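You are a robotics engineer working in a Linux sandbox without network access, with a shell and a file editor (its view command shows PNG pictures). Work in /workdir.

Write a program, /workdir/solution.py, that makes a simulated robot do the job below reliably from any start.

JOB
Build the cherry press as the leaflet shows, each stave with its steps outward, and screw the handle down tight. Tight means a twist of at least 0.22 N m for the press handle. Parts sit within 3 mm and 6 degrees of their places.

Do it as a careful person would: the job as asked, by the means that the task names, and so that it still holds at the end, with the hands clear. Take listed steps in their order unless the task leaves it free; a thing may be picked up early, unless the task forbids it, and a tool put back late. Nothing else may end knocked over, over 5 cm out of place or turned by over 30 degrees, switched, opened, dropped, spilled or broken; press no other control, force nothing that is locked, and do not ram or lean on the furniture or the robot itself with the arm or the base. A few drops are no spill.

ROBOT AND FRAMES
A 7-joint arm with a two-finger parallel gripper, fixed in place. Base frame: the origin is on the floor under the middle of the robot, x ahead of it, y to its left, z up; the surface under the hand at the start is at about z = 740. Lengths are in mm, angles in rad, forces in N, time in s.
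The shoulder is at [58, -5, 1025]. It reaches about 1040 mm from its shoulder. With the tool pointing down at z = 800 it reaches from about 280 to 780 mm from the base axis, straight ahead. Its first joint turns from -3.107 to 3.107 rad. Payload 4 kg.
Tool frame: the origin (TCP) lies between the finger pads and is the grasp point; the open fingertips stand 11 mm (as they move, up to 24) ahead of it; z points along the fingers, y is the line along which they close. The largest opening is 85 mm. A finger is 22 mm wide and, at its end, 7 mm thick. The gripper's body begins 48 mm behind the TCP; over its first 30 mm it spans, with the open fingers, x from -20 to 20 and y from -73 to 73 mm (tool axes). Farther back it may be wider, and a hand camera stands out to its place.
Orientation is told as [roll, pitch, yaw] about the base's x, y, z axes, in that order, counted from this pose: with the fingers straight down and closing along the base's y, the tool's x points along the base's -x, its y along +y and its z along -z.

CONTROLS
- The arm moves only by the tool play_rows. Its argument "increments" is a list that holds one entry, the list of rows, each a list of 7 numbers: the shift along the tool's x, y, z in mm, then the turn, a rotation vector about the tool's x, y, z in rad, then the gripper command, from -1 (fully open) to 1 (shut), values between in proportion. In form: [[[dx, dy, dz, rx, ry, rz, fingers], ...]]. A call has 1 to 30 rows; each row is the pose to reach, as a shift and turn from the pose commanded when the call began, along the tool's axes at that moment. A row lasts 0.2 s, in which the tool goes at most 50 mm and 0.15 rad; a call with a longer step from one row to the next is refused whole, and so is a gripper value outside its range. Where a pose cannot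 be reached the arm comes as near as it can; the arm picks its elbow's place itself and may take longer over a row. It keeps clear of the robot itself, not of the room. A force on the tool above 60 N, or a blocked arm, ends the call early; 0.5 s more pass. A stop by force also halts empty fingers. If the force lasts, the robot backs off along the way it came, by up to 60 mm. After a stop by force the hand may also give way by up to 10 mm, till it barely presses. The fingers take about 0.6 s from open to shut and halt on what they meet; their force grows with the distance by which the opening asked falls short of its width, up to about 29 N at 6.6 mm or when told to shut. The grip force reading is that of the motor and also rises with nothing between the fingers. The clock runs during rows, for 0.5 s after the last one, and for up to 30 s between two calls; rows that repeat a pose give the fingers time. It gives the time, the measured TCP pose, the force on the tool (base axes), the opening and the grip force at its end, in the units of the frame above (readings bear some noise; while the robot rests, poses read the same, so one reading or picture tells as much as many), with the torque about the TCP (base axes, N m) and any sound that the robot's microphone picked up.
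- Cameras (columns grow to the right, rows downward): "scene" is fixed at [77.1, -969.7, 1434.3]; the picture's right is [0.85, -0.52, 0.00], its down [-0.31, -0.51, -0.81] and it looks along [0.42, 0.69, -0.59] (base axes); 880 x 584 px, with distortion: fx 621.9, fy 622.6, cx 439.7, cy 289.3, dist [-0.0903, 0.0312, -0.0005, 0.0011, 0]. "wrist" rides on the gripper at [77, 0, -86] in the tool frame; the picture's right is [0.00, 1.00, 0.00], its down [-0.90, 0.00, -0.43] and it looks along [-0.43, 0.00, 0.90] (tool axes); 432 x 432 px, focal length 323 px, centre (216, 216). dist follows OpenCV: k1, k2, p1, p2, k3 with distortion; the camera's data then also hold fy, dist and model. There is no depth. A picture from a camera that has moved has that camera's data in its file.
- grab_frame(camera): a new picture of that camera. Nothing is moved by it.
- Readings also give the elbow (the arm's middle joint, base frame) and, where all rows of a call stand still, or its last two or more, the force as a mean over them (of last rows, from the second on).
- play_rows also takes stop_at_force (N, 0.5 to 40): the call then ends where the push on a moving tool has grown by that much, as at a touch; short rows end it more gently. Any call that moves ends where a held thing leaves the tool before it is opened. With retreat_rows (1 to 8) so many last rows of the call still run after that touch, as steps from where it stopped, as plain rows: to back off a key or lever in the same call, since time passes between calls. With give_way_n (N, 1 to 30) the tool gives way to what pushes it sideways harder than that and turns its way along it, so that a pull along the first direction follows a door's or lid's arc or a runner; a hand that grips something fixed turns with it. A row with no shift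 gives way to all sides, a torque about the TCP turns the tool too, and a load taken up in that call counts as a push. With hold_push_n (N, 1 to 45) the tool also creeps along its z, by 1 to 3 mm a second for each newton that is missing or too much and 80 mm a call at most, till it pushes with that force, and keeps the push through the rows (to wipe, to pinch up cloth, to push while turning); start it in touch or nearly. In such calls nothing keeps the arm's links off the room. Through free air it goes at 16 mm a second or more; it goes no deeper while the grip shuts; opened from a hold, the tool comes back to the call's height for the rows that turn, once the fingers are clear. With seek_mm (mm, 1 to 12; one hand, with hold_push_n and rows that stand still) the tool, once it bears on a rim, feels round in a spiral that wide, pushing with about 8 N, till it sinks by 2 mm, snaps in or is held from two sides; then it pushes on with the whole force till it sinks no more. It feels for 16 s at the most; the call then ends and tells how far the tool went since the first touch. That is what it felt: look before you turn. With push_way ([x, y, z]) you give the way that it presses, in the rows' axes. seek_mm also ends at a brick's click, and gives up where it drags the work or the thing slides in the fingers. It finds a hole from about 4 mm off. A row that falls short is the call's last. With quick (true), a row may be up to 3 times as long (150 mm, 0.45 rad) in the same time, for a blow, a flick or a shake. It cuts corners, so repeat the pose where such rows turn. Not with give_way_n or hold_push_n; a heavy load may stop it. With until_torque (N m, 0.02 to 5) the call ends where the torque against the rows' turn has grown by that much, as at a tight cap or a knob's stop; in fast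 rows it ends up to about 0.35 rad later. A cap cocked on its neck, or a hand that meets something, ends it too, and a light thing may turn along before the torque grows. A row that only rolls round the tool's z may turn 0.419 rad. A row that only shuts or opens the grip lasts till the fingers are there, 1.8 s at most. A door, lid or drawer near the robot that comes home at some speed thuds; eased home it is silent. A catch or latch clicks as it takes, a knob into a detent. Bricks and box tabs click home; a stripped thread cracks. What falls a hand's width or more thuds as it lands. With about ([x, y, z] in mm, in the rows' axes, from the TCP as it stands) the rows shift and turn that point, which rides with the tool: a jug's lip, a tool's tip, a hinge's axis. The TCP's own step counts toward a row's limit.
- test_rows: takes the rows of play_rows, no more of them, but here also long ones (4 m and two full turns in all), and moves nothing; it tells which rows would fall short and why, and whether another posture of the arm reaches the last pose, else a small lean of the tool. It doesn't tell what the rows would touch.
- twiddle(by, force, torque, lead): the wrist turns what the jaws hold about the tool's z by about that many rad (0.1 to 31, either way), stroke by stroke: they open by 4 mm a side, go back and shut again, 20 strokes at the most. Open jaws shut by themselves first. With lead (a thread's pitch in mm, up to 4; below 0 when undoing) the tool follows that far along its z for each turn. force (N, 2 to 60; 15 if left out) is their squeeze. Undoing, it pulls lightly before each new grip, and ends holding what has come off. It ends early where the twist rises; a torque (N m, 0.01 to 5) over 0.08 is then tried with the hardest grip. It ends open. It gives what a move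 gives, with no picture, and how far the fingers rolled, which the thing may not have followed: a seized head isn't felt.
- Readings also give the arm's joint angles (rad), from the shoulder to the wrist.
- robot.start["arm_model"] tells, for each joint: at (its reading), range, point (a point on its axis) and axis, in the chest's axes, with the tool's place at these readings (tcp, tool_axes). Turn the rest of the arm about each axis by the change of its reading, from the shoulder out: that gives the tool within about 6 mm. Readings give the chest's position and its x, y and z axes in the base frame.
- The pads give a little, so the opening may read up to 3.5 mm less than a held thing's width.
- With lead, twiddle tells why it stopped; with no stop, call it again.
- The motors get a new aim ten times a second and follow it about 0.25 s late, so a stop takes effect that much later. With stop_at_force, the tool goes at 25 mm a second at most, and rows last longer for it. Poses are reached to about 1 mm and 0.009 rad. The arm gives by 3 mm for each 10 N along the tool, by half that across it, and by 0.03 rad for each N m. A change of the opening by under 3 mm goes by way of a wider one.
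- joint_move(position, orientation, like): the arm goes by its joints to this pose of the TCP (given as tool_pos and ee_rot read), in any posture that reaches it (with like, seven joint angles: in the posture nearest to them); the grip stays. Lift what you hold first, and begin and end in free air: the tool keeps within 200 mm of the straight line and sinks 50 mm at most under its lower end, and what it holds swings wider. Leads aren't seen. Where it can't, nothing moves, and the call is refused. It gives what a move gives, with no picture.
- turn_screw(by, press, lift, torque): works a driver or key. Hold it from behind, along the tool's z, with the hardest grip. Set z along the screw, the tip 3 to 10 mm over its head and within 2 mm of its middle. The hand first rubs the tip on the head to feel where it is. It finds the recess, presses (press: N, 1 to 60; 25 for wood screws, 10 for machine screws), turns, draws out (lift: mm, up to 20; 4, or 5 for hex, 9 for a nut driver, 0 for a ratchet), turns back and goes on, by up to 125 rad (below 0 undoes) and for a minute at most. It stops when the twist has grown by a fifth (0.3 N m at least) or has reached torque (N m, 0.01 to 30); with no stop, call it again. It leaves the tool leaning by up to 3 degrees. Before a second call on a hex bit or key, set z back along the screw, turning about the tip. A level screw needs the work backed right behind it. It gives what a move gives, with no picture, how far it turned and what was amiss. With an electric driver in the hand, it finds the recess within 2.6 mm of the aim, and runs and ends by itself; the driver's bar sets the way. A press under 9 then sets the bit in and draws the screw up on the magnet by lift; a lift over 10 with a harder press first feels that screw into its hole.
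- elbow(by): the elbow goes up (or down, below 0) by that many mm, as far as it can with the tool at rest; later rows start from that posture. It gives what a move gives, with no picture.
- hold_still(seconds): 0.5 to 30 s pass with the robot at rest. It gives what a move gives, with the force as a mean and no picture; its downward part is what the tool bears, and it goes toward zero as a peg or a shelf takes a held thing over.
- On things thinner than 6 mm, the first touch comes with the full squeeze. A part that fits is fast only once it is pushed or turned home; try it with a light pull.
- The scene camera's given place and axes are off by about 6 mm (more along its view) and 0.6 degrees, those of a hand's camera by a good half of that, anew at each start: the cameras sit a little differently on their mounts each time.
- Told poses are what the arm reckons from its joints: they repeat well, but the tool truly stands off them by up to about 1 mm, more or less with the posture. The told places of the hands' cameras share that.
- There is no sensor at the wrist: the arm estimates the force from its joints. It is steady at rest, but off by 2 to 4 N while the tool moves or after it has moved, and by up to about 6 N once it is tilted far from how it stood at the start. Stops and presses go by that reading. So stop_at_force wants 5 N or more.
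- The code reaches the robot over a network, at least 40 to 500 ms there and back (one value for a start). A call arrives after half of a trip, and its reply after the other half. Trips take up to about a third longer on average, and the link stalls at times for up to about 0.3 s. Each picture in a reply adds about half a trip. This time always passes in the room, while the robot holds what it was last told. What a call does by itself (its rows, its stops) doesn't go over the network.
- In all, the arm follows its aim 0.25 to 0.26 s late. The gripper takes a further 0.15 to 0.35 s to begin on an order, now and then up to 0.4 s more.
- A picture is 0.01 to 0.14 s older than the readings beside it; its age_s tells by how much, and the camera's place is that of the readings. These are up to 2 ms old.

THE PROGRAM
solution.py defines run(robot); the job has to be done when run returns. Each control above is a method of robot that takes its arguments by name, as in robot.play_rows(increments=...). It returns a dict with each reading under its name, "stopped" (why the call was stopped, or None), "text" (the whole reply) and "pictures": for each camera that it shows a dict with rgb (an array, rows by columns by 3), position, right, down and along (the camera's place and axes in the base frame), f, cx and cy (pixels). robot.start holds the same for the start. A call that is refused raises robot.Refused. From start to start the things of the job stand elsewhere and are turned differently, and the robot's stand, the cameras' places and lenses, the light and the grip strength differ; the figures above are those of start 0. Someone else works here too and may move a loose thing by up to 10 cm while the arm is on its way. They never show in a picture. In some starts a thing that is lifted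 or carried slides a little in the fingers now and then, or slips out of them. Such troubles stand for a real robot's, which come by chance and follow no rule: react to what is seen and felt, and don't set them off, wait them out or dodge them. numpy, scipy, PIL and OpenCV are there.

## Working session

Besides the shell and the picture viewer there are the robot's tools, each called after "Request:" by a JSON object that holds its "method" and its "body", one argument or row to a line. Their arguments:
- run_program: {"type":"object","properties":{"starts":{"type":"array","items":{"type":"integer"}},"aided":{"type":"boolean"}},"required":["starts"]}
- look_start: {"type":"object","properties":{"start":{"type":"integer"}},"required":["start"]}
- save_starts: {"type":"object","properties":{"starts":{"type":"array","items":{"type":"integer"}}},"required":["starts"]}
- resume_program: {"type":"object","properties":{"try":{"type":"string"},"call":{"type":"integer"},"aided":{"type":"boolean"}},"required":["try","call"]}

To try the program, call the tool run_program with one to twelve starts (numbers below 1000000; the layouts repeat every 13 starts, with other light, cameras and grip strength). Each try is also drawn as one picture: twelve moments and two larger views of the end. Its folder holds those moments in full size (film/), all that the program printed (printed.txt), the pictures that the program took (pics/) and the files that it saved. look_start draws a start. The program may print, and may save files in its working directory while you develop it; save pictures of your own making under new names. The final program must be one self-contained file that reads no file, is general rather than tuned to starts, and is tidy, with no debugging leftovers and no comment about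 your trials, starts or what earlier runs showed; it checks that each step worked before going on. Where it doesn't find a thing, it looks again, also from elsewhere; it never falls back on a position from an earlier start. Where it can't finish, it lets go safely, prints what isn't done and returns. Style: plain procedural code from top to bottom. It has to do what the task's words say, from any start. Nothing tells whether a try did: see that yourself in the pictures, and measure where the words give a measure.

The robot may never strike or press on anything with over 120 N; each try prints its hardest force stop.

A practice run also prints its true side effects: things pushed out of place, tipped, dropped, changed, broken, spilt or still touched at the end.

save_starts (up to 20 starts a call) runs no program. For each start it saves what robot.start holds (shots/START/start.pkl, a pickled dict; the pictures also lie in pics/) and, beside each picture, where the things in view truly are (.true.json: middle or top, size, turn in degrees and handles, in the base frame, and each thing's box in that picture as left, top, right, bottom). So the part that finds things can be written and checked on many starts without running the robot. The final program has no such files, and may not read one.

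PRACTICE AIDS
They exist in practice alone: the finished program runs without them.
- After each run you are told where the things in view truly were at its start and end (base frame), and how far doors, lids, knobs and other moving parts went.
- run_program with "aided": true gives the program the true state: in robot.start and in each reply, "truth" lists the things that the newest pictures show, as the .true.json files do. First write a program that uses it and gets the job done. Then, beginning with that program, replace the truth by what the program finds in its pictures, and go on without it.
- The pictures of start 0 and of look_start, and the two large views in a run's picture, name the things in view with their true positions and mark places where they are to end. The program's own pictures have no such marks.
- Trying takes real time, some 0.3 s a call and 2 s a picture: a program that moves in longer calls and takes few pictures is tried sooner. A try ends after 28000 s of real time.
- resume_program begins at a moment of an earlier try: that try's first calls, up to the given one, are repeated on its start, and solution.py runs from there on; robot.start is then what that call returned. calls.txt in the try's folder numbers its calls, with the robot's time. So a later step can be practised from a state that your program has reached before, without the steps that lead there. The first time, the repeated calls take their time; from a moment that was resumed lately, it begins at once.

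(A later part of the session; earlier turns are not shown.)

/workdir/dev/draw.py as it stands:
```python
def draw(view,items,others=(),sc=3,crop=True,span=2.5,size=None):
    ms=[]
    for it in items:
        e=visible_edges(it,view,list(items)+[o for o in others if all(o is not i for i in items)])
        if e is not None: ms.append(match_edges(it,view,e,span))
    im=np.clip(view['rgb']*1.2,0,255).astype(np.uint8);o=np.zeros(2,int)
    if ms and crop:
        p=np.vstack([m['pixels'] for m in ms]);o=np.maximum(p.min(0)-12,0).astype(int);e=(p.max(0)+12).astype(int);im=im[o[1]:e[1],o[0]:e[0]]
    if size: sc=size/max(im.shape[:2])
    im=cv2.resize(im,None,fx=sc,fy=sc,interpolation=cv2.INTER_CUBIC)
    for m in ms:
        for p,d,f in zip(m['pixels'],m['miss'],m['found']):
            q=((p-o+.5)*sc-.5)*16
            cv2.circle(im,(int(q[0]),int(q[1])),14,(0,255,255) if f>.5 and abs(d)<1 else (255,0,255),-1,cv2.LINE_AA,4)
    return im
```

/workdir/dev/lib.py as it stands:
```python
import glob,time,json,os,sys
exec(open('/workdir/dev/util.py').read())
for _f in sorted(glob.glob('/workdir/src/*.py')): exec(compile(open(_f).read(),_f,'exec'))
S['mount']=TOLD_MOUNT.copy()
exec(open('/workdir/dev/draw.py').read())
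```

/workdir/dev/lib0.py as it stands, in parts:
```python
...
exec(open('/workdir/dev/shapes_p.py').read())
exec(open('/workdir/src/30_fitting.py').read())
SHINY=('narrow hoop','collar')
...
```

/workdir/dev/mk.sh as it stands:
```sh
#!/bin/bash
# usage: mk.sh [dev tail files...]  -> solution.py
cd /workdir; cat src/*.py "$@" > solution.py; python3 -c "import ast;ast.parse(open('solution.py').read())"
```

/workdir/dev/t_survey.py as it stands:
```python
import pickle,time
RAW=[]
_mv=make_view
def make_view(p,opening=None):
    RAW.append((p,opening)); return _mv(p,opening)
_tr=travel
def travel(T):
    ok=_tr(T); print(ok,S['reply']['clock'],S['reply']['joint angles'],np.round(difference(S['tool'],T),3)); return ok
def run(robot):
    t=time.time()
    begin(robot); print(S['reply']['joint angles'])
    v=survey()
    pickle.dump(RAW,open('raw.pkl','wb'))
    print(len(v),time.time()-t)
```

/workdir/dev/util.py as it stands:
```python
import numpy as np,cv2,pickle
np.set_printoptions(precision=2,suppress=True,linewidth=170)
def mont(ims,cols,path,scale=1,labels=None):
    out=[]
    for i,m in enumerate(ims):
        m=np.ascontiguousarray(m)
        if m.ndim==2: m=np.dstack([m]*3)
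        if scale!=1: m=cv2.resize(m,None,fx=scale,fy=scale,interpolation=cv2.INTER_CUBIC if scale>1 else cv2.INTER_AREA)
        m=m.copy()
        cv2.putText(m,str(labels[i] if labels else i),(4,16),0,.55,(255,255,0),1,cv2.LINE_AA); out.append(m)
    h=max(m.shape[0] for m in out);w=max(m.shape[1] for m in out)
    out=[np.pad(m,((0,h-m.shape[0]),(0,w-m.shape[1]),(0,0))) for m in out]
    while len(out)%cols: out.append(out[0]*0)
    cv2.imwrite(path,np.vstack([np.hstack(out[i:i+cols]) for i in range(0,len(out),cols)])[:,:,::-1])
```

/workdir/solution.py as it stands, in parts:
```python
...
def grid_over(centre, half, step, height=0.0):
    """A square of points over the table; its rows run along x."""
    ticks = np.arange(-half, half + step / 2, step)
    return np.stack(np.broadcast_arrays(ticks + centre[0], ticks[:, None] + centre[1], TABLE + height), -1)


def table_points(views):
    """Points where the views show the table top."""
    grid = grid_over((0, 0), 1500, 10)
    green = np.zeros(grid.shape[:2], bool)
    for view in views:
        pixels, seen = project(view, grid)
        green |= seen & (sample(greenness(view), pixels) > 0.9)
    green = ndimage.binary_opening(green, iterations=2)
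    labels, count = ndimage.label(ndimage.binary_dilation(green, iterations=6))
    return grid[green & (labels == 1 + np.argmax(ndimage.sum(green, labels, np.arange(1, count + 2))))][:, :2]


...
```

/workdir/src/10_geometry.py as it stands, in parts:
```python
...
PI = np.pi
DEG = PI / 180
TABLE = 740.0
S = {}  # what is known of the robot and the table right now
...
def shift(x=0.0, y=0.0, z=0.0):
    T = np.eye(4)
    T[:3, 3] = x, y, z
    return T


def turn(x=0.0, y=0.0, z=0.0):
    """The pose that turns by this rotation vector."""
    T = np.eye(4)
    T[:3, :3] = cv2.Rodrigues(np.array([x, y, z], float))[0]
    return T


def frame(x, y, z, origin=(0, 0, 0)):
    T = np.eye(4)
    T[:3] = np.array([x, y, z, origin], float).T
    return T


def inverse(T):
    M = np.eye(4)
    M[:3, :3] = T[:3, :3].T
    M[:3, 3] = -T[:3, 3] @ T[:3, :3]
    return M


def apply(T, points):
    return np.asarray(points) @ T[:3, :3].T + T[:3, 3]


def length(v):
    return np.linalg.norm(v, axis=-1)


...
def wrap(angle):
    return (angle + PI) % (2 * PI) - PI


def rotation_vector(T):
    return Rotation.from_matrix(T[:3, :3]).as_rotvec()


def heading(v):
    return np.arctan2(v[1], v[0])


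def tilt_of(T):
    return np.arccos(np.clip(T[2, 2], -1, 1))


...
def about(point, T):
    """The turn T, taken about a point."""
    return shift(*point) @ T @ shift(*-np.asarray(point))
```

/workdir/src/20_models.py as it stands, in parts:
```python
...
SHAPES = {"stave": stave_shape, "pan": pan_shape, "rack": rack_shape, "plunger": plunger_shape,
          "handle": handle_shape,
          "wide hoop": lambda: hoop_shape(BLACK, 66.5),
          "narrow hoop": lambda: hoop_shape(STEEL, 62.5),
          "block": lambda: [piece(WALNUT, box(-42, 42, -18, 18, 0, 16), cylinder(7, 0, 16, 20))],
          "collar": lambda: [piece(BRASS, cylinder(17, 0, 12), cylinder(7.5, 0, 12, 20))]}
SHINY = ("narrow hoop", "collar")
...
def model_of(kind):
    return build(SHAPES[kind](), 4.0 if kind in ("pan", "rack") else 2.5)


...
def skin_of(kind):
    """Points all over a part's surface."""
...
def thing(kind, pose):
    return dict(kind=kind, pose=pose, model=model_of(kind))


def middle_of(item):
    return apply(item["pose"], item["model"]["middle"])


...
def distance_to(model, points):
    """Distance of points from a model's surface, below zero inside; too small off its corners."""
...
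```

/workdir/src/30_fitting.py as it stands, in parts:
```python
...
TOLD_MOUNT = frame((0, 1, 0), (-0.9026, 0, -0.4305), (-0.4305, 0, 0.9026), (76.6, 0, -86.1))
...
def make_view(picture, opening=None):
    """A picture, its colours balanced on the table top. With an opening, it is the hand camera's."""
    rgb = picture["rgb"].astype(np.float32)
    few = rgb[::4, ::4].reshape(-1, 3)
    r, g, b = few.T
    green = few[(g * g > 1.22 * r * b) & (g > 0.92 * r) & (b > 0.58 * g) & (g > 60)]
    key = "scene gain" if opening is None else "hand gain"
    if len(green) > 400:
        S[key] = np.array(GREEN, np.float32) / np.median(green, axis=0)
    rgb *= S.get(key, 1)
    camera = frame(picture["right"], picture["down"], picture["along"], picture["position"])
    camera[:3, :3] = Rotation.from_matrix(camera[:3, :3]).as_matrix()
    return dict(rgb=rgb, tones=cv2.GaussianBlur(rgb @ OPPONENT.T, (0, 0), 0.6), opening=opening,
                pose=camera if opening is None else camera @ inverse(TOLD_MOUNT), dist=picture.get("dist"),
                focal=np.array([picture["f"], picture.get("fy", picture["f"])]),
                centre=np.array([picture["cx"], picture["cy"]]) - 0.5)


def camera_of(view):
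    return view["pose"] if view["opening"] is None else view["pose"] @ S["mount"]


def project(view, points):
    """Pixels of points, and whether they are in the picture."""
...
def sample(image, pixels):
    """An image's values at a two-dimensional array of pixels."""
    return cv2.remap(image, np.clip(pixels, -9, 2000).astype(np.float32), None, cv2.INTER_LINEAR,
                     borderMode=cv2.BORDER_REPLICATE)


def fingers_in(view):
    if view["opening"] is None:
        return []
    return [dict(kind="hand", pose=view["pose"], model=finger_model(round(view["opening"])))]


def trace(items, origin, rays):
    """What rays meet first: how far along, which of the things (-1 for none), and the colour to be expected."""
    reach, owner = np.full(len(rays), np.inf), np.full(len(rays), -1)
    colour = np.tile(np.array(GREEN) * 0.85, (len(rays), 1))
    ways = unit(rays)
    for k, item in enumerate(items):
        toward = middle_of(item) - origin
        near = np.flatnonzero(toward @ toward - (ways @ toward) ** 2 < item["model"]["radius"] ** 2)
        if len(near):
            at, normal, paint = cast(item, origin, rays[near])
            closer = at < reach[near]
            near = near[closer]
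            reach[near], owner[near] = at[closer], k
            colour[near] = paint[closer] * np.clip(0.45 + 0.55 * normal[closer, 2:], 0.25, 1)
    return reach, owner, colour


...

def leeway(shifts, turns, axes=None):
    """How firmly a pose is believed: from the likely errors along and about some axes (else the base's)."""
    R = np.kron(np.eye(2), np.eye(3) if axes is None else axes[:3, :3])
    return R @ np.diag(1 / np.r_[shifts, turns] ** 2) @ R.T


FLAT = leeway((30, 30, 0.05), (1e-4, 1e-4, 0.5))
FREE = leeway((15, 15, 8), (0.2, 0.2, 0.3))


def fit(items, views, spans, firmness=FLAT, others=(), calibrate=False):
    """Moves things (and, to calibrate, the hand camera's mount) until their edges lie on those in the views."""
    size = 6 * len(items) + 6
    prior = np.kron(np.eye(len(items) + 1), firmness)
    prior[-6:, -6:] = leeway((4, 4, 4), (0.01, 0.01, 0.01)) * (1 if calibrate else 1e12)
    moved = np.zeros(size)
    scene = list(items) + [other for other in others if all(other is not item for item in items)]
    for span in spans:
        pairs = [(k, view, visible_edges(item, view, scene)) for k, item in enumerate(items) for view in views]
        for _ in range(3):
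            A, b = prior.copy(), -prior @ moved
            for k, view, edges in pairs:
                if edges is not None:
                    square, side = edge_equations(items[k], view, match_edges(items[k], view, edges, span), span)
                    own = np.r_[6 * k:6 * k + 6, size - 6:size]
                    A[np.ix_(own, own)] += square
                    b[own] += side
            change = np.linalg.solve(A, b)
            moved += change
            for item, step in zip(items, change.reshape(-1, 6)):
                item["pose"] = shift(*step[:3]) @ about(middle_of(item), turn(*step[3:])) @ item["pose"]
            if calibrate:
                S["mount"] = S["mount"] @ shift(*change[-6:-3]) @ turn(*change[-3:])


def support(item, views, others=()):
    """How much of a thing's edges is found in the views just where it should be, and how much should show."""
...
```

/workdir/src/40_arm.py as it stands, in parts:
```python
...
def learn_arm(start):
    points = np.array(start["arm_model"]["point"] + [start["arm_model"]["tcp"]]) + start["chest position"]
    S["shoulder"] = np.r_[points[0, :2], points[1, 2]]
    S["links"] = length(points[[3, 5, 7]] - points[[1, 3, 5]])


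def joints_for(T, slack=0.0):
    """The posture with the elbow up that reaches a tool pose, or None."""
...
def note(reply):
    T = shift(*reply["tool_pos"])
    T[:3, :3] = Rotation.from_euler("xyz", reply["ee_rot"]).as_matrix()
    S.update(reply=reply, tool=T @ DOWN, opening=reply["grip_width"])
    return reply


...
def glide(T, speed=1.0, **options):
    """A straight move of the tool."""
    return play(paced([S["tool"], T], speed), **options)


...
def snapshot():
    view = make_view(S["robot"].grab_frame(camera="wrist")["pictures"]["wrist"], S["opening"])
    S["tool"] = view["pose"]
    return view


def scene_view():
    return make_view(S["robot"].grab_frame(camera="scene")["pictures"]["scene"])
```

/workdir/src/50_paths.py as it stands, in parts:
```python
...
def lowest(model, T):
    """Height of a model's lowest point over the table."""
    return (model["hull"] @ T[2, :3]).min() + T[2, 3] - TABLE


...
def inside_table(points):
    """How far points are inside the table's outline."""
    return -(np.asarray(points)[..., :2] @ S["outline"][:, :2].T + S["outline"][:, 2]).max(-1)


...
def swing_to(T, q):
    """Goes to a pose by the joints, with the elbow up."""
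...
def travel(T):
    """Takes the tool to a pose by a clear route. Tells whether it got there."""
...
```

View /workdir/v/a.png

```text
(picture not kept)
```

```bash
cd /workdir; python3 - <<'EOF'
s=open('src/30_fitting.py').read()
s=s.replace('''    green = few[(few[:, 1] > 1.04 * few[:, 0]) & (few[:, 1] > 1.06 * few[:, 2]) & (few[:, 1] > 60)]
''','''    r, g, b = few.T
    green = few[(g * g > 1.22 * r * b) & (g > 0.92 * r) & (b > 0.58 * g) & (g > 60)]
''')
open('src/30_fitting.py','w').write(s)
EOF
dev/mk.sh dev/t_survey.py; python3 -c "
exec(open('dev/lib.py').read())
print([len(table_points([make_view(pickle.load(open(f,'rb'))['pictures']['scene'])])) for f in glob.glob('shots/*/start.pkl')])"
```

```text
[5660, 5842, 5843, 5680, 5893, 5687, 5597, 5671, 5446, 5848, 5390, 5331, 5294, 5994, 5357, 6029, 5877, 6141, 5500, 5382, 5236]
```

Request:
{"method": "run_program", "body": {
  "starts": [13]
}}

```text
start 13: the program ran to its end; ended at 48 s after 31 calls; force stops 0; side effects: none; picture: runs/006_start13/film.png
truly, at the start (base frame, mm): cherry press pan middle [592.0, -177.0, 844.0], turned 87.0 degrees; oak stave middle [455.0, 108.0, 747.0], turned 154.0 degrees; oak stave middle [771.0, -98.0, 749.0], turned 105.0 degrees; oak stave middle [783.0, 82.0, 749.0], turned 43.0 degrees; oak stave middle [485.0, 33.0, 749.0], turned 13.0 degrees; oak stave middle [466.0, 166.0, 763.0], turned -16.0 degrees; oak stave middle [665.0, 247.0, 749.0], turned -113.0 degrees; oak stave middle [830.0, 86.0, 757.0], turned -59.0 degrees; oak stave middle [423.0, -117.0, 749.0], turned -93.0 degrees; wide hoop middle [433.0, -476.0, 748.0], turned 70.0 degrees; narrow hoop middle [645.0, -380.0, 748.0], turned -90.0 degrees; pressing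 plunger middle [724.0, -582.0, 790.0], turned -76.0 degrees; spacer block middle [387.0, 131.0, 748.0], turned 178.0 degrees; spacer block middle [492.0, 317.0, 748.0], turned -156.0 degrees; thrust collar middle [411.0, -260.0, 746.0], turned -64.0 degrees; press handle middle [553.0, -671.0, 756.0], turned 128.0 degrees
truly, at the end (base frame, mm): cherry press pan middle [592.0, -177.0, 844.0], turned 87.0 degrees; oak stave middle [455.0, 108.0, 747.0], turned 154.0 degrees; oak stave middle [771.0, -98.0, 749.0], turned 105.0 degrees; oak stave middle [783.0, 82.0, 749.0], turned 43.0 degrees; oak stave middle [485.0, 33.0, 749.0], turned 13.0 degrees; oak stave middle [466.0, 166.0, 763.0], turned -16.0 degrees; oak stave middle [665.0, 247.0, 749.0], turned -113.0 degrees; oak stave middle [830.0, 86.0, 757.0], turned -59.0 degrees; oak stave middle [423.0, -117.0, 749.0], turned -93.0 degrees; wide hoop middle [433.0, -476.0, 748.0], turned 70.0 degrees; narrow hoop middle [645.0, -380.0, 748.0], turned -90.0 degrees; pressing plunger middle [724.0, -582.0, 790.0], turned -76.0 degrees; spacer block middle [387.0, 131.0, 748.0], turned 178.0 degrees; spacer block middle [492.0, 317.0, 748.0], turned -156.0 degrees; thrust collar middle [411.0, -260.0, 746.0], turned -64.0 degrees; press handle middle [553.0, -671.0, 756.0], turned 128.0 degrees
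[0.019, -0.087, -0.091, 1.789, -0.012, 1.021, 0.016]
True 16.0 [-0.962, -0.066, 0.066, 1.922, -0.005, 0.869, 0.012] [1.742 0.006]
True 18.6 [-1.007, 0.475, 0.026, 1.361, -0.026, 0.625, 0.023] [1.501 0.002]
True 20.9 [-0.707, 0.475, -0.04, 1.363, 0.037, 0.62, -0.03] [1.116 0.006]
True 23.6 [-0.723, -0.066, -0.035, 1.918, -0.002, 0.869, 0.009] [1.232 0.003]
True 25.6 [-0.548, -0.065, -0.19, 1.913, -0.026, 0.871, 0.035] [0.803 0.006]
True 28.2 [-0.471, 0.49, -0.202, 1.349, 0.173, 0.641, -0.119] [1.103 0.007]
True 30.6 [-0.166, 0.494, -0.276, 1.361, 0.276, 0.625, -0.202] [1.319 0.014]
True 33.4 [-0.358, -0.065, -0.323, 1.911, -0.044, 0.869, 0.047] [0.825 0.005]
True 37.6 [0.272, -0.065, -0.056, 1.915, -0.016, 0.876, 0.026] [0.653 0.009]
True 40.4 [0.337, 0.476, -0.002, 1.356, -0.002, 0.63, 0.007] [1.305 0.004]
True 42.8 [0.635, 0.478, -0.075, 1.365, 0.084, 0.616, -0.066] [0.979 0.008]
True 45.5 [0.539, -0.072, -0.12, 1.923, -0.016, 0.862, 0.03] [2.855 0.009]
True 47.5 [0.695, -0.059, -0.295, 1.904, -0.038, 0.88, 0.049] [0.655 0.008]
14 44.81116485595703
```

```bash
cd /workdir; python3 - <<'EOF'
s=open('src/30_fitting.py').read()
s=s.replace('''    return view["pose"] if view["opening"] is None else view["pose"] @ S["mount"]
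''','''    return view["pose"] @ S["scene mount" if view["opening"] is None else "mount"]
''')
s=s.replace('calibrate=False):','calibrate=None):').replace('''"""Moves things (and, to calibrate, the hand camera's mount) until their edges lie on those in the views."""''','''"""Moves things, and the camera mount named by calibrate, until their edges lie on those in the views."""''')
s=s.replace('''S["mount"] = S["mount"] @ shift(*change''','''S[calibrate] = S[calibrate] @ shift(*change''')
s=s.replace('''FREE = leeway((15, 15, 8), (0.2, 0.2, 0.3))
''','''FREE = leeway((15, 15, 8), (0.2, 0.2, 0.3))
FIXED = leeway((1e-3, 1e-3, 1e-3), (1e-5, 1e-5, 1e-5))
''')
open('src/30_fitting.py','w').write(s)
EOF
echo "S['scene mount']=np.eye(4)" >> dev/lib.py
cat > src/60_finding.py <<'EOF'

# ---------------------------------------------------------------- finding things

# For each kind: its colour, and the ways it can rest on the table, the usual one first.
UPRIGHT, OVER, ON_SIDE = np.eye(4), turn(x=PI), turn(x=PI / 2)
STEPS_UP = frame((0, 1, 0), (0, 0, 1), (1, 0, 0))
COLOUR = {"pan": "red", "rack": "pale", "plunger": "oak", "wide hoop": "black", "narrow hoop": "rim",
          "handle": "red", "block": "walnut", "stave": "oak", "collar": "brass"}
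RESTS = {"stave": [STEPS_UP, turn(y=0.09) @ OVER @ STEPS_UP, ON_SIDE @ STEPS_UP, inverse(ON_SIDE) @ STEPS_UP],
         "plunger": [UPRIGHT, turn(y=PI / 2 + 0.31), OVER], "handle": [UPRIGHT, ON_SIDE, OVER],
         "block": [UPRIGHT, ON_SIDE, turn(y=PI / 2)], "collar": [UPRIGHT, ON_SIDE]}
KIT = ["plunger", "wide hoop", "narrow hoop", "handle"] + ["block"] * 2 + ["stave"] * 8 + ["collar"]


def ramp(value, low, high):
    return np.clip((value - low) / (high - low), 0, 1)


def colour_map(view, name):
    """1 where a picture shows this colour, 0 elsewhere."""
    if "maps" not in view:
        r, g, b = np.moveaxis(cv2.GaussianBlur(view["rgb"], (0, 0), 0.8) + 3, -1, 0)
        warm, yellow, light = r / g, g / b, view["tones"][..., 0]
        around = cv2.medianBlur(np.clip(light, 0, 255).astype(np.uint8), 15) + 8.0
        green = ramp(warm, 0.97, 0.93) * ramp(yellow, 1.06, 1.12) * ramp(yellow, 1.6, 1.5) * ramp(g, 235, 220)
        maps = dict(green=green, red=ramp(warm, 1.4, 1.7) * ramp(yellow, 1.5, 1.3) * ramp(r - g, 30, 45),
                    oak=ramp(warm, 1.12, 1.22) * ramp(warm, 2.0, 1.8) * ramp(yellow, 1.2, 1.35),
                    walnut=ramp(warm, 1.06, 1.14) * ramp(r - g, 55, 42) * ramp(yellow, 1.5, 1.35) * ramp(g, 130, 110),
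                    pale=ramp(warm, 0.94, 0.98) * ramp(warm, 1.2, 1.13) * ramp(yellow, 1.25, 1.17) * ramp(g, 90, 120),
                    black=ramp(light / around, 0.85, 0.7) * ramp(warm, 1.2, 1.1),
                    brass=(1 - green) * ramp(warm, 1.42, 1.3) * np.maximum(ramp(yellow, 1.35, 1.6), ramp(g, 185, 205)),
                    rim=ramp(np.abs(light + 8 - around) / around, 0.03, 0.12) * ramp(warm, 1.2, 1.1))
        view["maps"] = {key: (value * 255).astype(np.uint8) for key, value in maps.items()}
    return view["maps"][name].astype(np.float32) / 255


@functools.cache
def patches_of(kind):
    """Convex sets of points that together cover a part."""
    model = model_of(kind)
    if not kind.endswith("hoop"):
        return model["corners"]
    ring = np.vstack(SHAPES[kind]()[0][1])
    return model["corners"][1:] + [ring[np.abs(wrap(heading(ring.T) - k * PI / 16)) < 0.1] for k in range(32)]


def cover(view, items, grow=0):
    """The pixels of a view that these things take up."""
    mask = np.zeros(view["rgb"].shape[:2], np.uint8)
    for item in items:
        for patch in item["model"]["corners"] if item["kind"] == "hand" else patches_of(item["kind"]):
            pixels, seen = project(view, apply(item["pose"], patch))
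            if seen.any() or item["kind"] in ("hand", "rack"):
                corners = cv2.convexHull((np.clip(pixels, -4000, 4000) * 8).astype(np.int32))
                cv2.fillConvexPoly(mask, corners, 1, shift=3)
    return cv2.dilate(mask, np.ones((2 * grow + 1,) * 2, np.uint8)) > 0


def grid_over(centre, half, step, height=0.0):
    """A square of points over the table; its rows run along x."""
    ticks = np.arange(-round(half / step), round(half / step) + 1) * step
    return np.stack(np.broadcast_arrays(ticks + centre[0], ticks[:, None] + centre[1], TABLE + height), -1)


def laid(kind, rest, place, yaw, lift=0.0):
    """The pose of a part that rests on the table in some way, with its middle over a place."""
    model = model_of(kind)
    T = shift(place[0], place[1], TABLE) @ turn(z=yaw) @ rest @ shift(*-model["middle"])
    return shift(z=lift - lowest(model, T)) @ T


@functools.cache
def stencil(kind, rest, yaw):
    """A part's section at a telling height, plus inside and minus just outside, and that height."""
    model = model_of(kind)
    T = laid(kind, RESTS.get(kind, [UPRIGHT])[rest], (0, 0), yaw)
    height = {("pan", 0): 60, ("rack", 0): 17, ("plunger", 0): 14, ("handle", 0): 24, ("handle", 2): 8,
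              ("plunger", 2): 95, ("plunger", 1): 28}.get((kind, rest), apply(T, model["middle"])[2] - TABLE)
    grid = grid_over((0, 0), length(apply(T, model["hull"])[:, :2]).max() + 8, 2, 5 if kind == "stave" else height)
    depth = distance_to(model, apply(inverse(T), grid.reshape(-1, 3))).reshape(grid.shape[:2])
    inside = ndimage.binary_fill_holes(ndimage.binary_closing(depth < 1, iterations=6)) if kind == "pan" else depth < 1
    outside = ndimage.binary_dilation(inside, iterations=4) & ~ndimage.binary_dilation(inside)
    return (inside / inside.sum() - (0.5 if kind == "stave" else 0.9) * outside / outside.sum()).astype(np.float32), height


def likely_places(kind, rest, views, centre, half, known, count):
    """The places and turns at which a part's colour best fits its outline, leaving out the known things."""
    shape, height = stencil(kind, rest, 0.0)
    grid = grid_over(centre, half + len(shape), 2, height)
    total, looks = np.zeros((2, *grid.shape[:2]), np.float32)
    for view in views:
        camera = inverse(camera_of(view))
        lens = np.array([[view["focal"][0], 0, view["centre"][0]], [0, view["focal"][1], view["centre"][1]], [0, 0, 1]])
        warp = lens @ np.c_[2 * camera[:3, :2], apply(camera, grid[0, 0])]
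        weight = np.where(cover(view, known, 2), 0.1, 1).astype(np.float32) * ~cover(view, fingers_in(view), 6)
        shown = np.dstack([colour_map(view, COLOUR[kind]) * np.where(weight == 1, 1, 0.3 * weight), weight])
        shown = cv2.warpPerspective(shown, warp, grid.shape[:2], flags=cv2.INTER_LINEAR | cv2.WARP_INVERSE_MAP)
        shown *= (grid @ camera[2, :3] + camera[2, 3] > 0)[..., None]
        total, looks = total + shown[..., 0], looks + shown[..., 1]
    share = total / (looks + 0.05)
    allowed = (inside_table(grid) > -5) & (np.abs(grid[..., :2] - centre[:2]).max(-1) <= half)
    span = 360 if kind == "pan" or (kind, rest) in (("plunger", 1), ("handle", 1)) else 180
    yaws = [0.0] if kind in ("plunger", "collar") and rest != 1 else np.arange(0, span, 7.5) * DEG
    scores = np.array([cv2.filter2D(share, -1, stencil(kind, rest, yaw)[0]) * allowed for yaw in yaws])
    best, turns, places = scores.max(0), scores.argmax(0), []
    while len(places) < count and best.max() > max(0.2, 0.6 * scores.max()):
        cell = np.unravel_index(best.argmax(), best.shape)
        places.append((grid[cell], yaws[turns[cell]]))
        best[length(grid - grid[cell]) < 30] = 0
    return places


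def views_of(point, views, count):
    """The views that show a point best."""
    def worth(view):
        pixel, seen = project(view, point)
        hidden = not seen or cover(view, fingers_in(view), 15)[int(pixel[1]), int(pixel[0])]
        return length(camera_of(view)[:3, 3] - point) + 4 * max(0, np.abs(pixel - 216).max() - 160) + 1000 * hidden
    return [view for view in sorted(views, key=worth)[:count] if project(view, point)[1]]


def judge(item, views, others):
    """Notes how well a thing's pose explains the views: a merit for comparing poses, and shares from 0 to 1."""
    seen, due = support(item, views, others)
    good = bad = area = 0.0
    near = [other for other in others if other is not item and length(middle_of(other) - middle_of(item)) < 250]
    for view in views:
        mask = cover(view, [item]) & ~cover(view, near + fingers_in(view))
        good += colour_map(view, COLOUR[item["kind"]])[mask].sum()
        bad += 0 if item["kind"] in SHINY else colour_map(view, "green")[mask].sum()
        area += mask.sum()
    item.update(merit=1.6 * seen - 0.6 * due + (good - 2 * bad) / 60, edges=seen / (due + 5), colour=good / (area + 50))
    return item


def stave_guesses(place, yaw):
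    """Flat or on edge, either way round, level or propped up at one end."""
    slopes = [(0, 0), (0, 16), (0.24, 0), (-0.24, 0)]
    return [laid("stave", turn(y=pitch) @ rest, place, yaw + flip, lift)
            for k, rest in enumerate(RESTS["stave"]) for pitch, lift in slopes[:4 if k < 2 else 1] for flip in (0, PI)]


def best_fit(kind, guesses, views, others, firmness):
    """Fits a part from several first guesses and gives the best outcome."""
    near = [other for other in others if length(middle_of(other)[:2] - guesses[0][:2, 3]) < other["model"]["radius"] + 150]
    items = [thing(kind, T) for T in guesses]
    coarse = max(5.0, 2400 / length(camera_of(views[0])[:3, 3] - middle_of(items[0])))
    for spans, keep in (((coarse, 0.6 * coarse), 5), ((4, 2.5), 1)):
        for item in items:
            fit([item], views, spans, firmness, near)
        items = sorted((judge(item, views, near) for item in items), key=lambda item: -item["merit"])[:keep]
    if kind == "stave":
        for axis in np.eye(3):
            items.append(thing(kind, items[0]["pose"] @ about((0, 7, 53.5), turn(*axis * PI))))
            fit(items[-1:], views, (0.8 * coarse, 4, 2.5), firmness, near)
            judge(items[-1], views, near)
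    return max(items, key=lambda item: item["merit"])


def bed_down(item, views, others):
    """Gives a freely fitted part its exact resting pose where it is close to one."""
    kind, T = item["kind"], item["pose"]
    for rest in RESTS.get(kind, [UPRIGHT]):
        spin = T @ inverse(rest)
        if tilt_of(spin) < 6 * DEG:
            flat = thing(kind, laid(kind, rest, middle_of(item), heading(spin[:, 0])))
            if abs(middle_of(flat)[2] - middle_of(item)[2]) < 3:
                fit([flat], views, (3, 2), FLAT, others)
                if judge(flat, views, others)["edges"] > item["edges"] - 0.03:
                    item.update(flat)
    return item


def find(kind, views, centre, half, known):
    """Looks for one more part of a kind within a square on the table."""
    found = []
    for k, rest in enumerate(RESTS.get(kind, [UPRIGHT])):
        if kind == "stave" and k % 2:
            continue
        for place, yaw in likely_places(kind, k, views, centre, half, known, 3):
            best = views_of(place, views, 3)
            if len(best) < 2:
                continue
            if kind == "stave":
                item = best_fit(kind, stave_guesses(place, yaw), best, known, FREE)
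            else:
                flips = [np.eye(4), OVER] if kind == "handle" else [np.eye(4)]
                item = best_fit(kind, [laid(kind, flip @ rest, place, yaw) for flip in flips], best, known, FLAT)
                if item["edges"] < 0.7 and kind not in ("pan", "rack"):
                    propped = [laid(kind, rest, place, yaw, lift) for lift in (0, 9, 18)]
                    item = max(item, best_fit(kind, propped, best, known, FREE), key=lambda each: each["merit"])
            if item["edges"] > 0.42 and item["colour"] > 0.3:
                found.append(bed_down(item, best, known))
                if item["edges"] > 0.72:
                    return item
    return max(found, key=lambda item: item["edges"], default=None)


def table_points(views):
    """Points where the views show the table top."""
    grid = grid_over((0, 0), 1500, 10)
    green = np.zeros(grid.shape[:2], bool)
    for view in views:
        if "table" not in view:
            pixels, seen = project(view, grid)
            view["table"] = seen & (sample(colour_map(view, "green"), pixels) > 0.9)
        green |= view["table"]
    green = ndimage.binary_opening(green, iterations=2)
    labels, count = ndimage.label(ndimage.binary_dilation(green, iterations=6))
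    return grid[green & (labels == 1 + np.argmax(ndimage.sum(green, labels, np.arange(1, count + 2))))][:, :2]


def map_table(views):
    corners = cv2.boxPoints(cv2.minAreaRect(table_points(views).astype(np.float32))).astype(float)
    S["outline"], S["table middle"] = ConvexHull(corners).equations, corners.mean(0)
    S["table half"] = np.abs(corners - corners.mean(0)).max()


def map_clutter(views):
    """Points on the tall things that are not part of the kit, and on fences behind and beside the table."""
    grid = grid_over(S["table middle"], S["table half"] + 260, 10, 4)
    free, strange = np.zeros((2, *grid.shape[:2]), bool)
    greens = [cv2.erode(colour_map(view, "green"), np.ones((3, 3))) for view in views]
    for view, green in zip(views, greens):
        pixels, seen = project(view, grid)
        free |= seen & (sample(green, pixels) > 0.9)
        strange |= seen & (sample(cover(view, S["things"] + fingers_in(view), 4).astype(np.float32), pixels) == 0)
    kit = np.vstack([apply(item["pose"], skin_of(item["kind"]))[::5, :2] for item in S["things"]])
    strange &= cKDTree(kit).query(grid[..., :2], distance_upper_bound=15)[0] > 14
    labels = ndimage.label(ndimage.binary_opening(strange & ~free & (inside_table(grid) > 25), np.ones((4, 4))))[0]
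    columns = grid[labels > 0][:, None] + np.arange(0, 300, 10)[:, None] * [0, 0, 1]
    solid = np.ones(columns.shape[:2], bool)
    for view, green in zip(views, greens if len(columns) else []):
        pixels, seen = project(view, columns)
        solid &= ~(seen & (sample(green, pixels) > 0.9))
    block = np.zeros((*labels.shape, solid.shape[1]), bool)
    block[labels > 0] = np.logical_and.accumulate(solid, 1)
    block &= np.isin(labels, labels[block[..., 7]])[..., None]
    row, column, level = np.nonzero(block & ~ndimage.binary_erosion(block, border_value=1))
    beyond = grid[::2, ::2, :2] @ S["outline"][:, :2].T + S["outline"][:, 2]
    front = S["outline"][:, 2].argmax()
    margin = np.where(S["outline"][:, :2] @ S["outline"][front, :2] < -0.5, 0, 220)
    beyond = np.delete(beyond - margin, front, -1).max(-1) + 999 * (beyond[..., front] > 0)
    fence = grid[::2, ::2][np.abs(beyond - 10) < 10][:, None] + np.arange(0, 500, 25)[:, None] * [0, 0, 1]
    points = np.vstack([grid[row, column] + 10 * level[:, None] * [0, 0, 1], fence.reshape(-1, 3)])
    S["clutter"] = points[length(points - S["shoulder"]) < 1150]


def survey_pose(bearing, far):
    radius, lean = (690, 0.68) if far else (400, 0.42)
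    return shift(*S["shoulder"][:2]) @ turn(z=bearing) @ shift(radius, 0, 1075) @ turn(y=PI - lean) @ turn(z=PI)


def survey(offset=0.0):
    """A picture of the scene camera, then pictures from high over all of the table that the arm can reach."""
    views, visited = [scene_view()], set()
    while True:
        ground = table_points(views) - S["shoulder"][:2]
        wanted = []
        for step, far in itertools.product(range(-7, 8), (False, True)):
            spot = (830 if far else 470) * turn(z=step * 0.34 + offset)[:2, 0]
            if (step, far) not in visited and (step == 0 or np.sum(length(ground - spot) < 130) > 40):
                wanted.append((step, far))
        if not wanted:
            return views
        step, far = min(wanted, key=lambda stop: (stop[0], stop[1] == stop[0] % 2))
        visited.add((step, far))
        if travel(survey_pose(step * 0.34 + offset, far)):
            views.append(snapshot())


def begin(robot):
    S.clear()
    S.update(robot=robot, mount=TOLD_MOUNT, fingers=-1.0, held=None, things=[], clutter=np.zeros((0, 3)))
    S["scene mount"] = np.eye(4)
    note(robot.start)
    learn_arm(robot.start)
    glide(shift(z=max(5, 1120 - S["tool"][2, 3])) @ S["tool"])
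    for height in (45, 0, 100):
        T = shift(z=height) @ survey_pose(heading(S["tool"][:2, 3] - S["shoulder"][:2]), False)
        if swing_to(T, joints_for(T)):
            break

EOF
cat >> dev/draw.py <<'EOF'
NAMES={'cherry press pan':'pan','oak stave':'stave','wide hoop':'wide hoop','narrow hoop':'narrow hoop','pressing plunger':'plunger','spacer block':'block','thrust collar':'collar','press handle':'handle'}
def versus(it,truth):
    c=[t for t in truth if NAMES.get(t['name'])==it['kind']]
    s='%-6s e%.2f c%.2f'%(it['kind'][:6],it.get('edges',0),it.get('colour',0))
    if not c: return s+' at %s'%middle_of(it).round()
    t=min(c,key=lambda t:length(t['centre']-middle_of(it)));d=middle_of(it)-t['centre']
    per=360 if it['kind'] in('stave','pan') else 1e-3 if it['kind'] in('plunger','collar') else 180
    return s+' (%d,%d) d[%.1f %.1f %.1f] yaw %.1f tilt %.1f/%d up%.1f'%(*t['centre'][:2],*d,(heading(it['pose'][:,0])/DEG-t['yaw']+per/2)%per-per/2,tilt_of(it['pose'])/DEG,t['tilt'],it['pose'][2,1])
EOF
cat > dev/det.py <<'EOF'
exec(open('/workdir/dev/lib.py').read())
d=sys.argv[1];n=int(d.split('start')[1].strip('/'))%13
truth=json.load(open(f'shots/{n}/pics/000_scene.true.json'))['things']
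learn_arm(pickle.load(open(f'shots/{n}/start.pkl','rb')))
V=[make_view(*x) for x in pickle.load(open(d+'/raw.pkl','rb'))]
t=time.time();map_table(V);print(S['outline']);S['things']=[]
for k in ['pan','rack']+KIT:
    it=find(k,V[1:],S['table middle'],S['table half'],S['things'])
    if it: S['things'].append(it)
    if k=='rack': fit(S['things'],V[1:],(6,4,3,2),calibrate='mount');print((inverse(TOLD_MOUNT)@S['mount'])[:3,3])
    print(versus(it,truth) if it else (k,None),'%.1f'%(time.time()-t))
fit(S['things'],V[:1],(12,8,5,3),FIXED,calibrate='scene mount');print(S['scene mount'][:3,3],rotation_vector(S['scene mount'])/DEG)
map_clutter(V);print(len(S['clutter']),time.time()-t)
im=draw(V[0],S['things'],crop=False,sc=1.4)
for p in project(V[0],S['clutter'])[0]: cv2.circle(im,(int(p[0]*1.4),int(p[1]*1.4)),0,(255,255,0))
mont([im],1,'v/a.png')
EOF
python3 dev/det.py runs/006_start13
```

```text
[[   -1.    -0.   230.]
 [    0.    -1.  -770.]
 [    0.     1.  -490.]
 [    1.    -0. -1050.]]
pan    e0.49 c0.81 (592,-177) d[-6.2 4.0 -0.0] yaw -0.3 tilt 0.0/0 up0.0 3.3
[ 1.07 -2.44 -8.38]
('rack', None) 4.7
plunge e0.77 c0.89 (724,-582) d[-0.0 0.5 -0.0] yaw -0.0 tilt 0.0/0 up-0.0 4.9
wide h e0.78 c0.69 (433,-476) d[0.0 0.2 0.0] yaw 0.4 tilt 0.0/0 up-0.0 5.6
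narrow e0.75 c0.76 (645,-380) d[0.2 0.6 0.0] yaw 0.1 tilt 0.0/0 up-0.0 6.4
handle e0.81 c0.67 (553,-671) d[-0.5 0.5 0.1] yaw 0.4 tilt 0.0/0 up-0.0 7.2
block  e0.83 c0.82 (387,131) d[-0.1 1.3 -0.0] yaw -0.2 tilt 0.0/0 up0.0 7.8
block  e0.87 c0.78 (492,317) d[-0.6 0.7 -0.0] yaw 0.3 tilt 0.0/0 up-0.0 8.4
stave  e0.92 c0.86 (665,247) d[-0.5 1.2 0.0] yaw -0.1 tilt 90.0/90 up1.0 9.7
stave  e0.87 c0.85 (771,-98) d[-0.6 -0.4 -6.3] yaw -179.4 tilt 98.4/90 up-1.0 11.1
stave  e0.93 c0.81 (423,-117) d[0.0 0.4 0.0] yaw 0.4 tilt 90.0/90 up1.0 12.7
stave  e0.85 c0.86 (485,33) d[-0.2 1.3 -0.0] yaw 0.2 tilt 90.0/90 up1.0 14.0
stave  e0.74 c0.88 (783,82) d[-0.8 2.2 -4.3] yaw 179.7 tilt 96.7/90 up-1.0 15.2
stave  e0.72 c0.89 (466,166) d[0.2 1.1 -1.3] yaw 0.5 tilt 70.5/70 up0.9 16.4
stave  e0.88 c0.87 (830,86) d[-0.4 0.5 -0.0] yaw 0.6 tilt 79.0/79 up1.0 17.5
stave  e0.84 c0.79 (455,108) d[-0.4 1.3 -0.0] yaw -0.0 tilt 95.2/95 up-1.0 18.8
collar e0.84 c0.85 (411,-260) d[-0.5 0.5 -0.0] yaw 0.0 tilt 0.0/0 up-0.0 19.0
[ -4.71   1.68 -10.32] [-0.02  0.49  0.05]
11319 19.478336572647095
```

View /workdir/v/a.png

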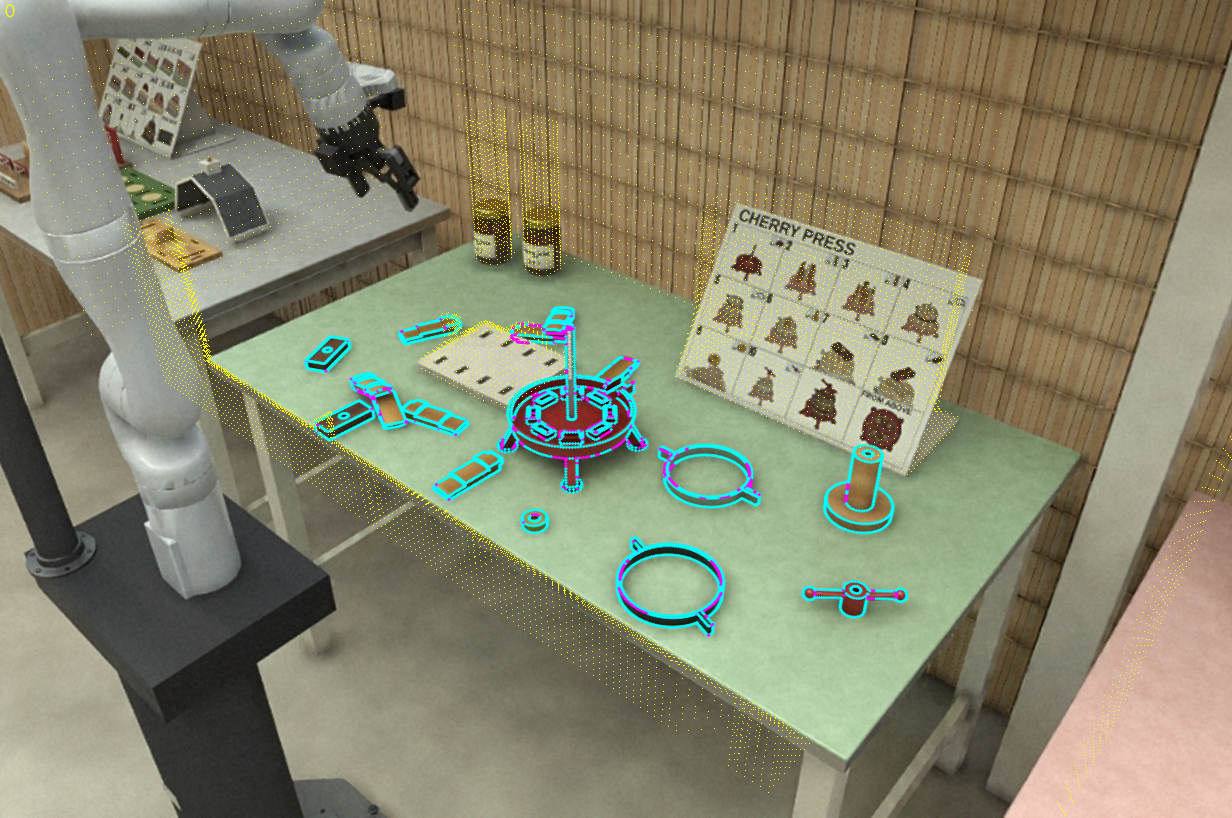

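```bash
cd /workdir; python3 - <<'EOF'
s=open('src/30_fitting.py').read()
s=s.replace('''            change = np.linalg.solve(A, b)
''','''            for k, item in enumerate(items):
                square, side = table_equations(item)
                A[6 * k:6 * k + 6, 6 * k:6 * k + 6] += square
                b[6 * k:6 * k + 6] += side
            change = np.linalg.solve(A, b)
''')
s=s.replace('''def leeway(''','''def table_equations(item):
    """Equations that keep a thing from sinking into the table."""
    points = apply(item["pose"], item["model"]["hull"])
    points = points[points[:, 2] < TABLE - 0.3]
    rows = np.c_[points * 0 + [0, 0, 1], np.cross(points - middle_of(item), [0, 0, 1])]
    weight = 30 / max(1, len(points))
    return weight * rows.T @ rows, weight * rows.T @ (TABLE - 0.3 - points[:, 2])


def leeway(''')
open('src/30_fitting.py','w').write(s)
EOF
sed -i "s/if k=='rack': fit(S\['things'\],V\[1:\],(6,4,3,2)/if k in('pan','rack'): fit(S['things'],V[1:],(8,6,4,3,2)/" dev/det.py
python3 -c "
exec(open('dev/lib.py').read())
V=[make_view(*x) for x in pickle.load(open('runs/006_start13/raw.pkl','rb'))]
def cls(v):
    o=0
    for k,c in dict(green=(0,90,0),red=(255,0,0),oak=(255,150,0),walnut=(120,0,160),pale=(200,200,200),black=(0,0,255),brass=(0,100,100)).items(): o=o+colour_map(v,k)[...,None]*c
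    return np.clip(o,0,255).astype(np.uint8)
I=(5,9,3,10)
mont([np.clip(V[i]['rgb'],0,255).astype(np.uint8) for i in I]+[cls(V[i]) for i in I],4,'v/b.png',.85)
"
```

```text
(no output)
```

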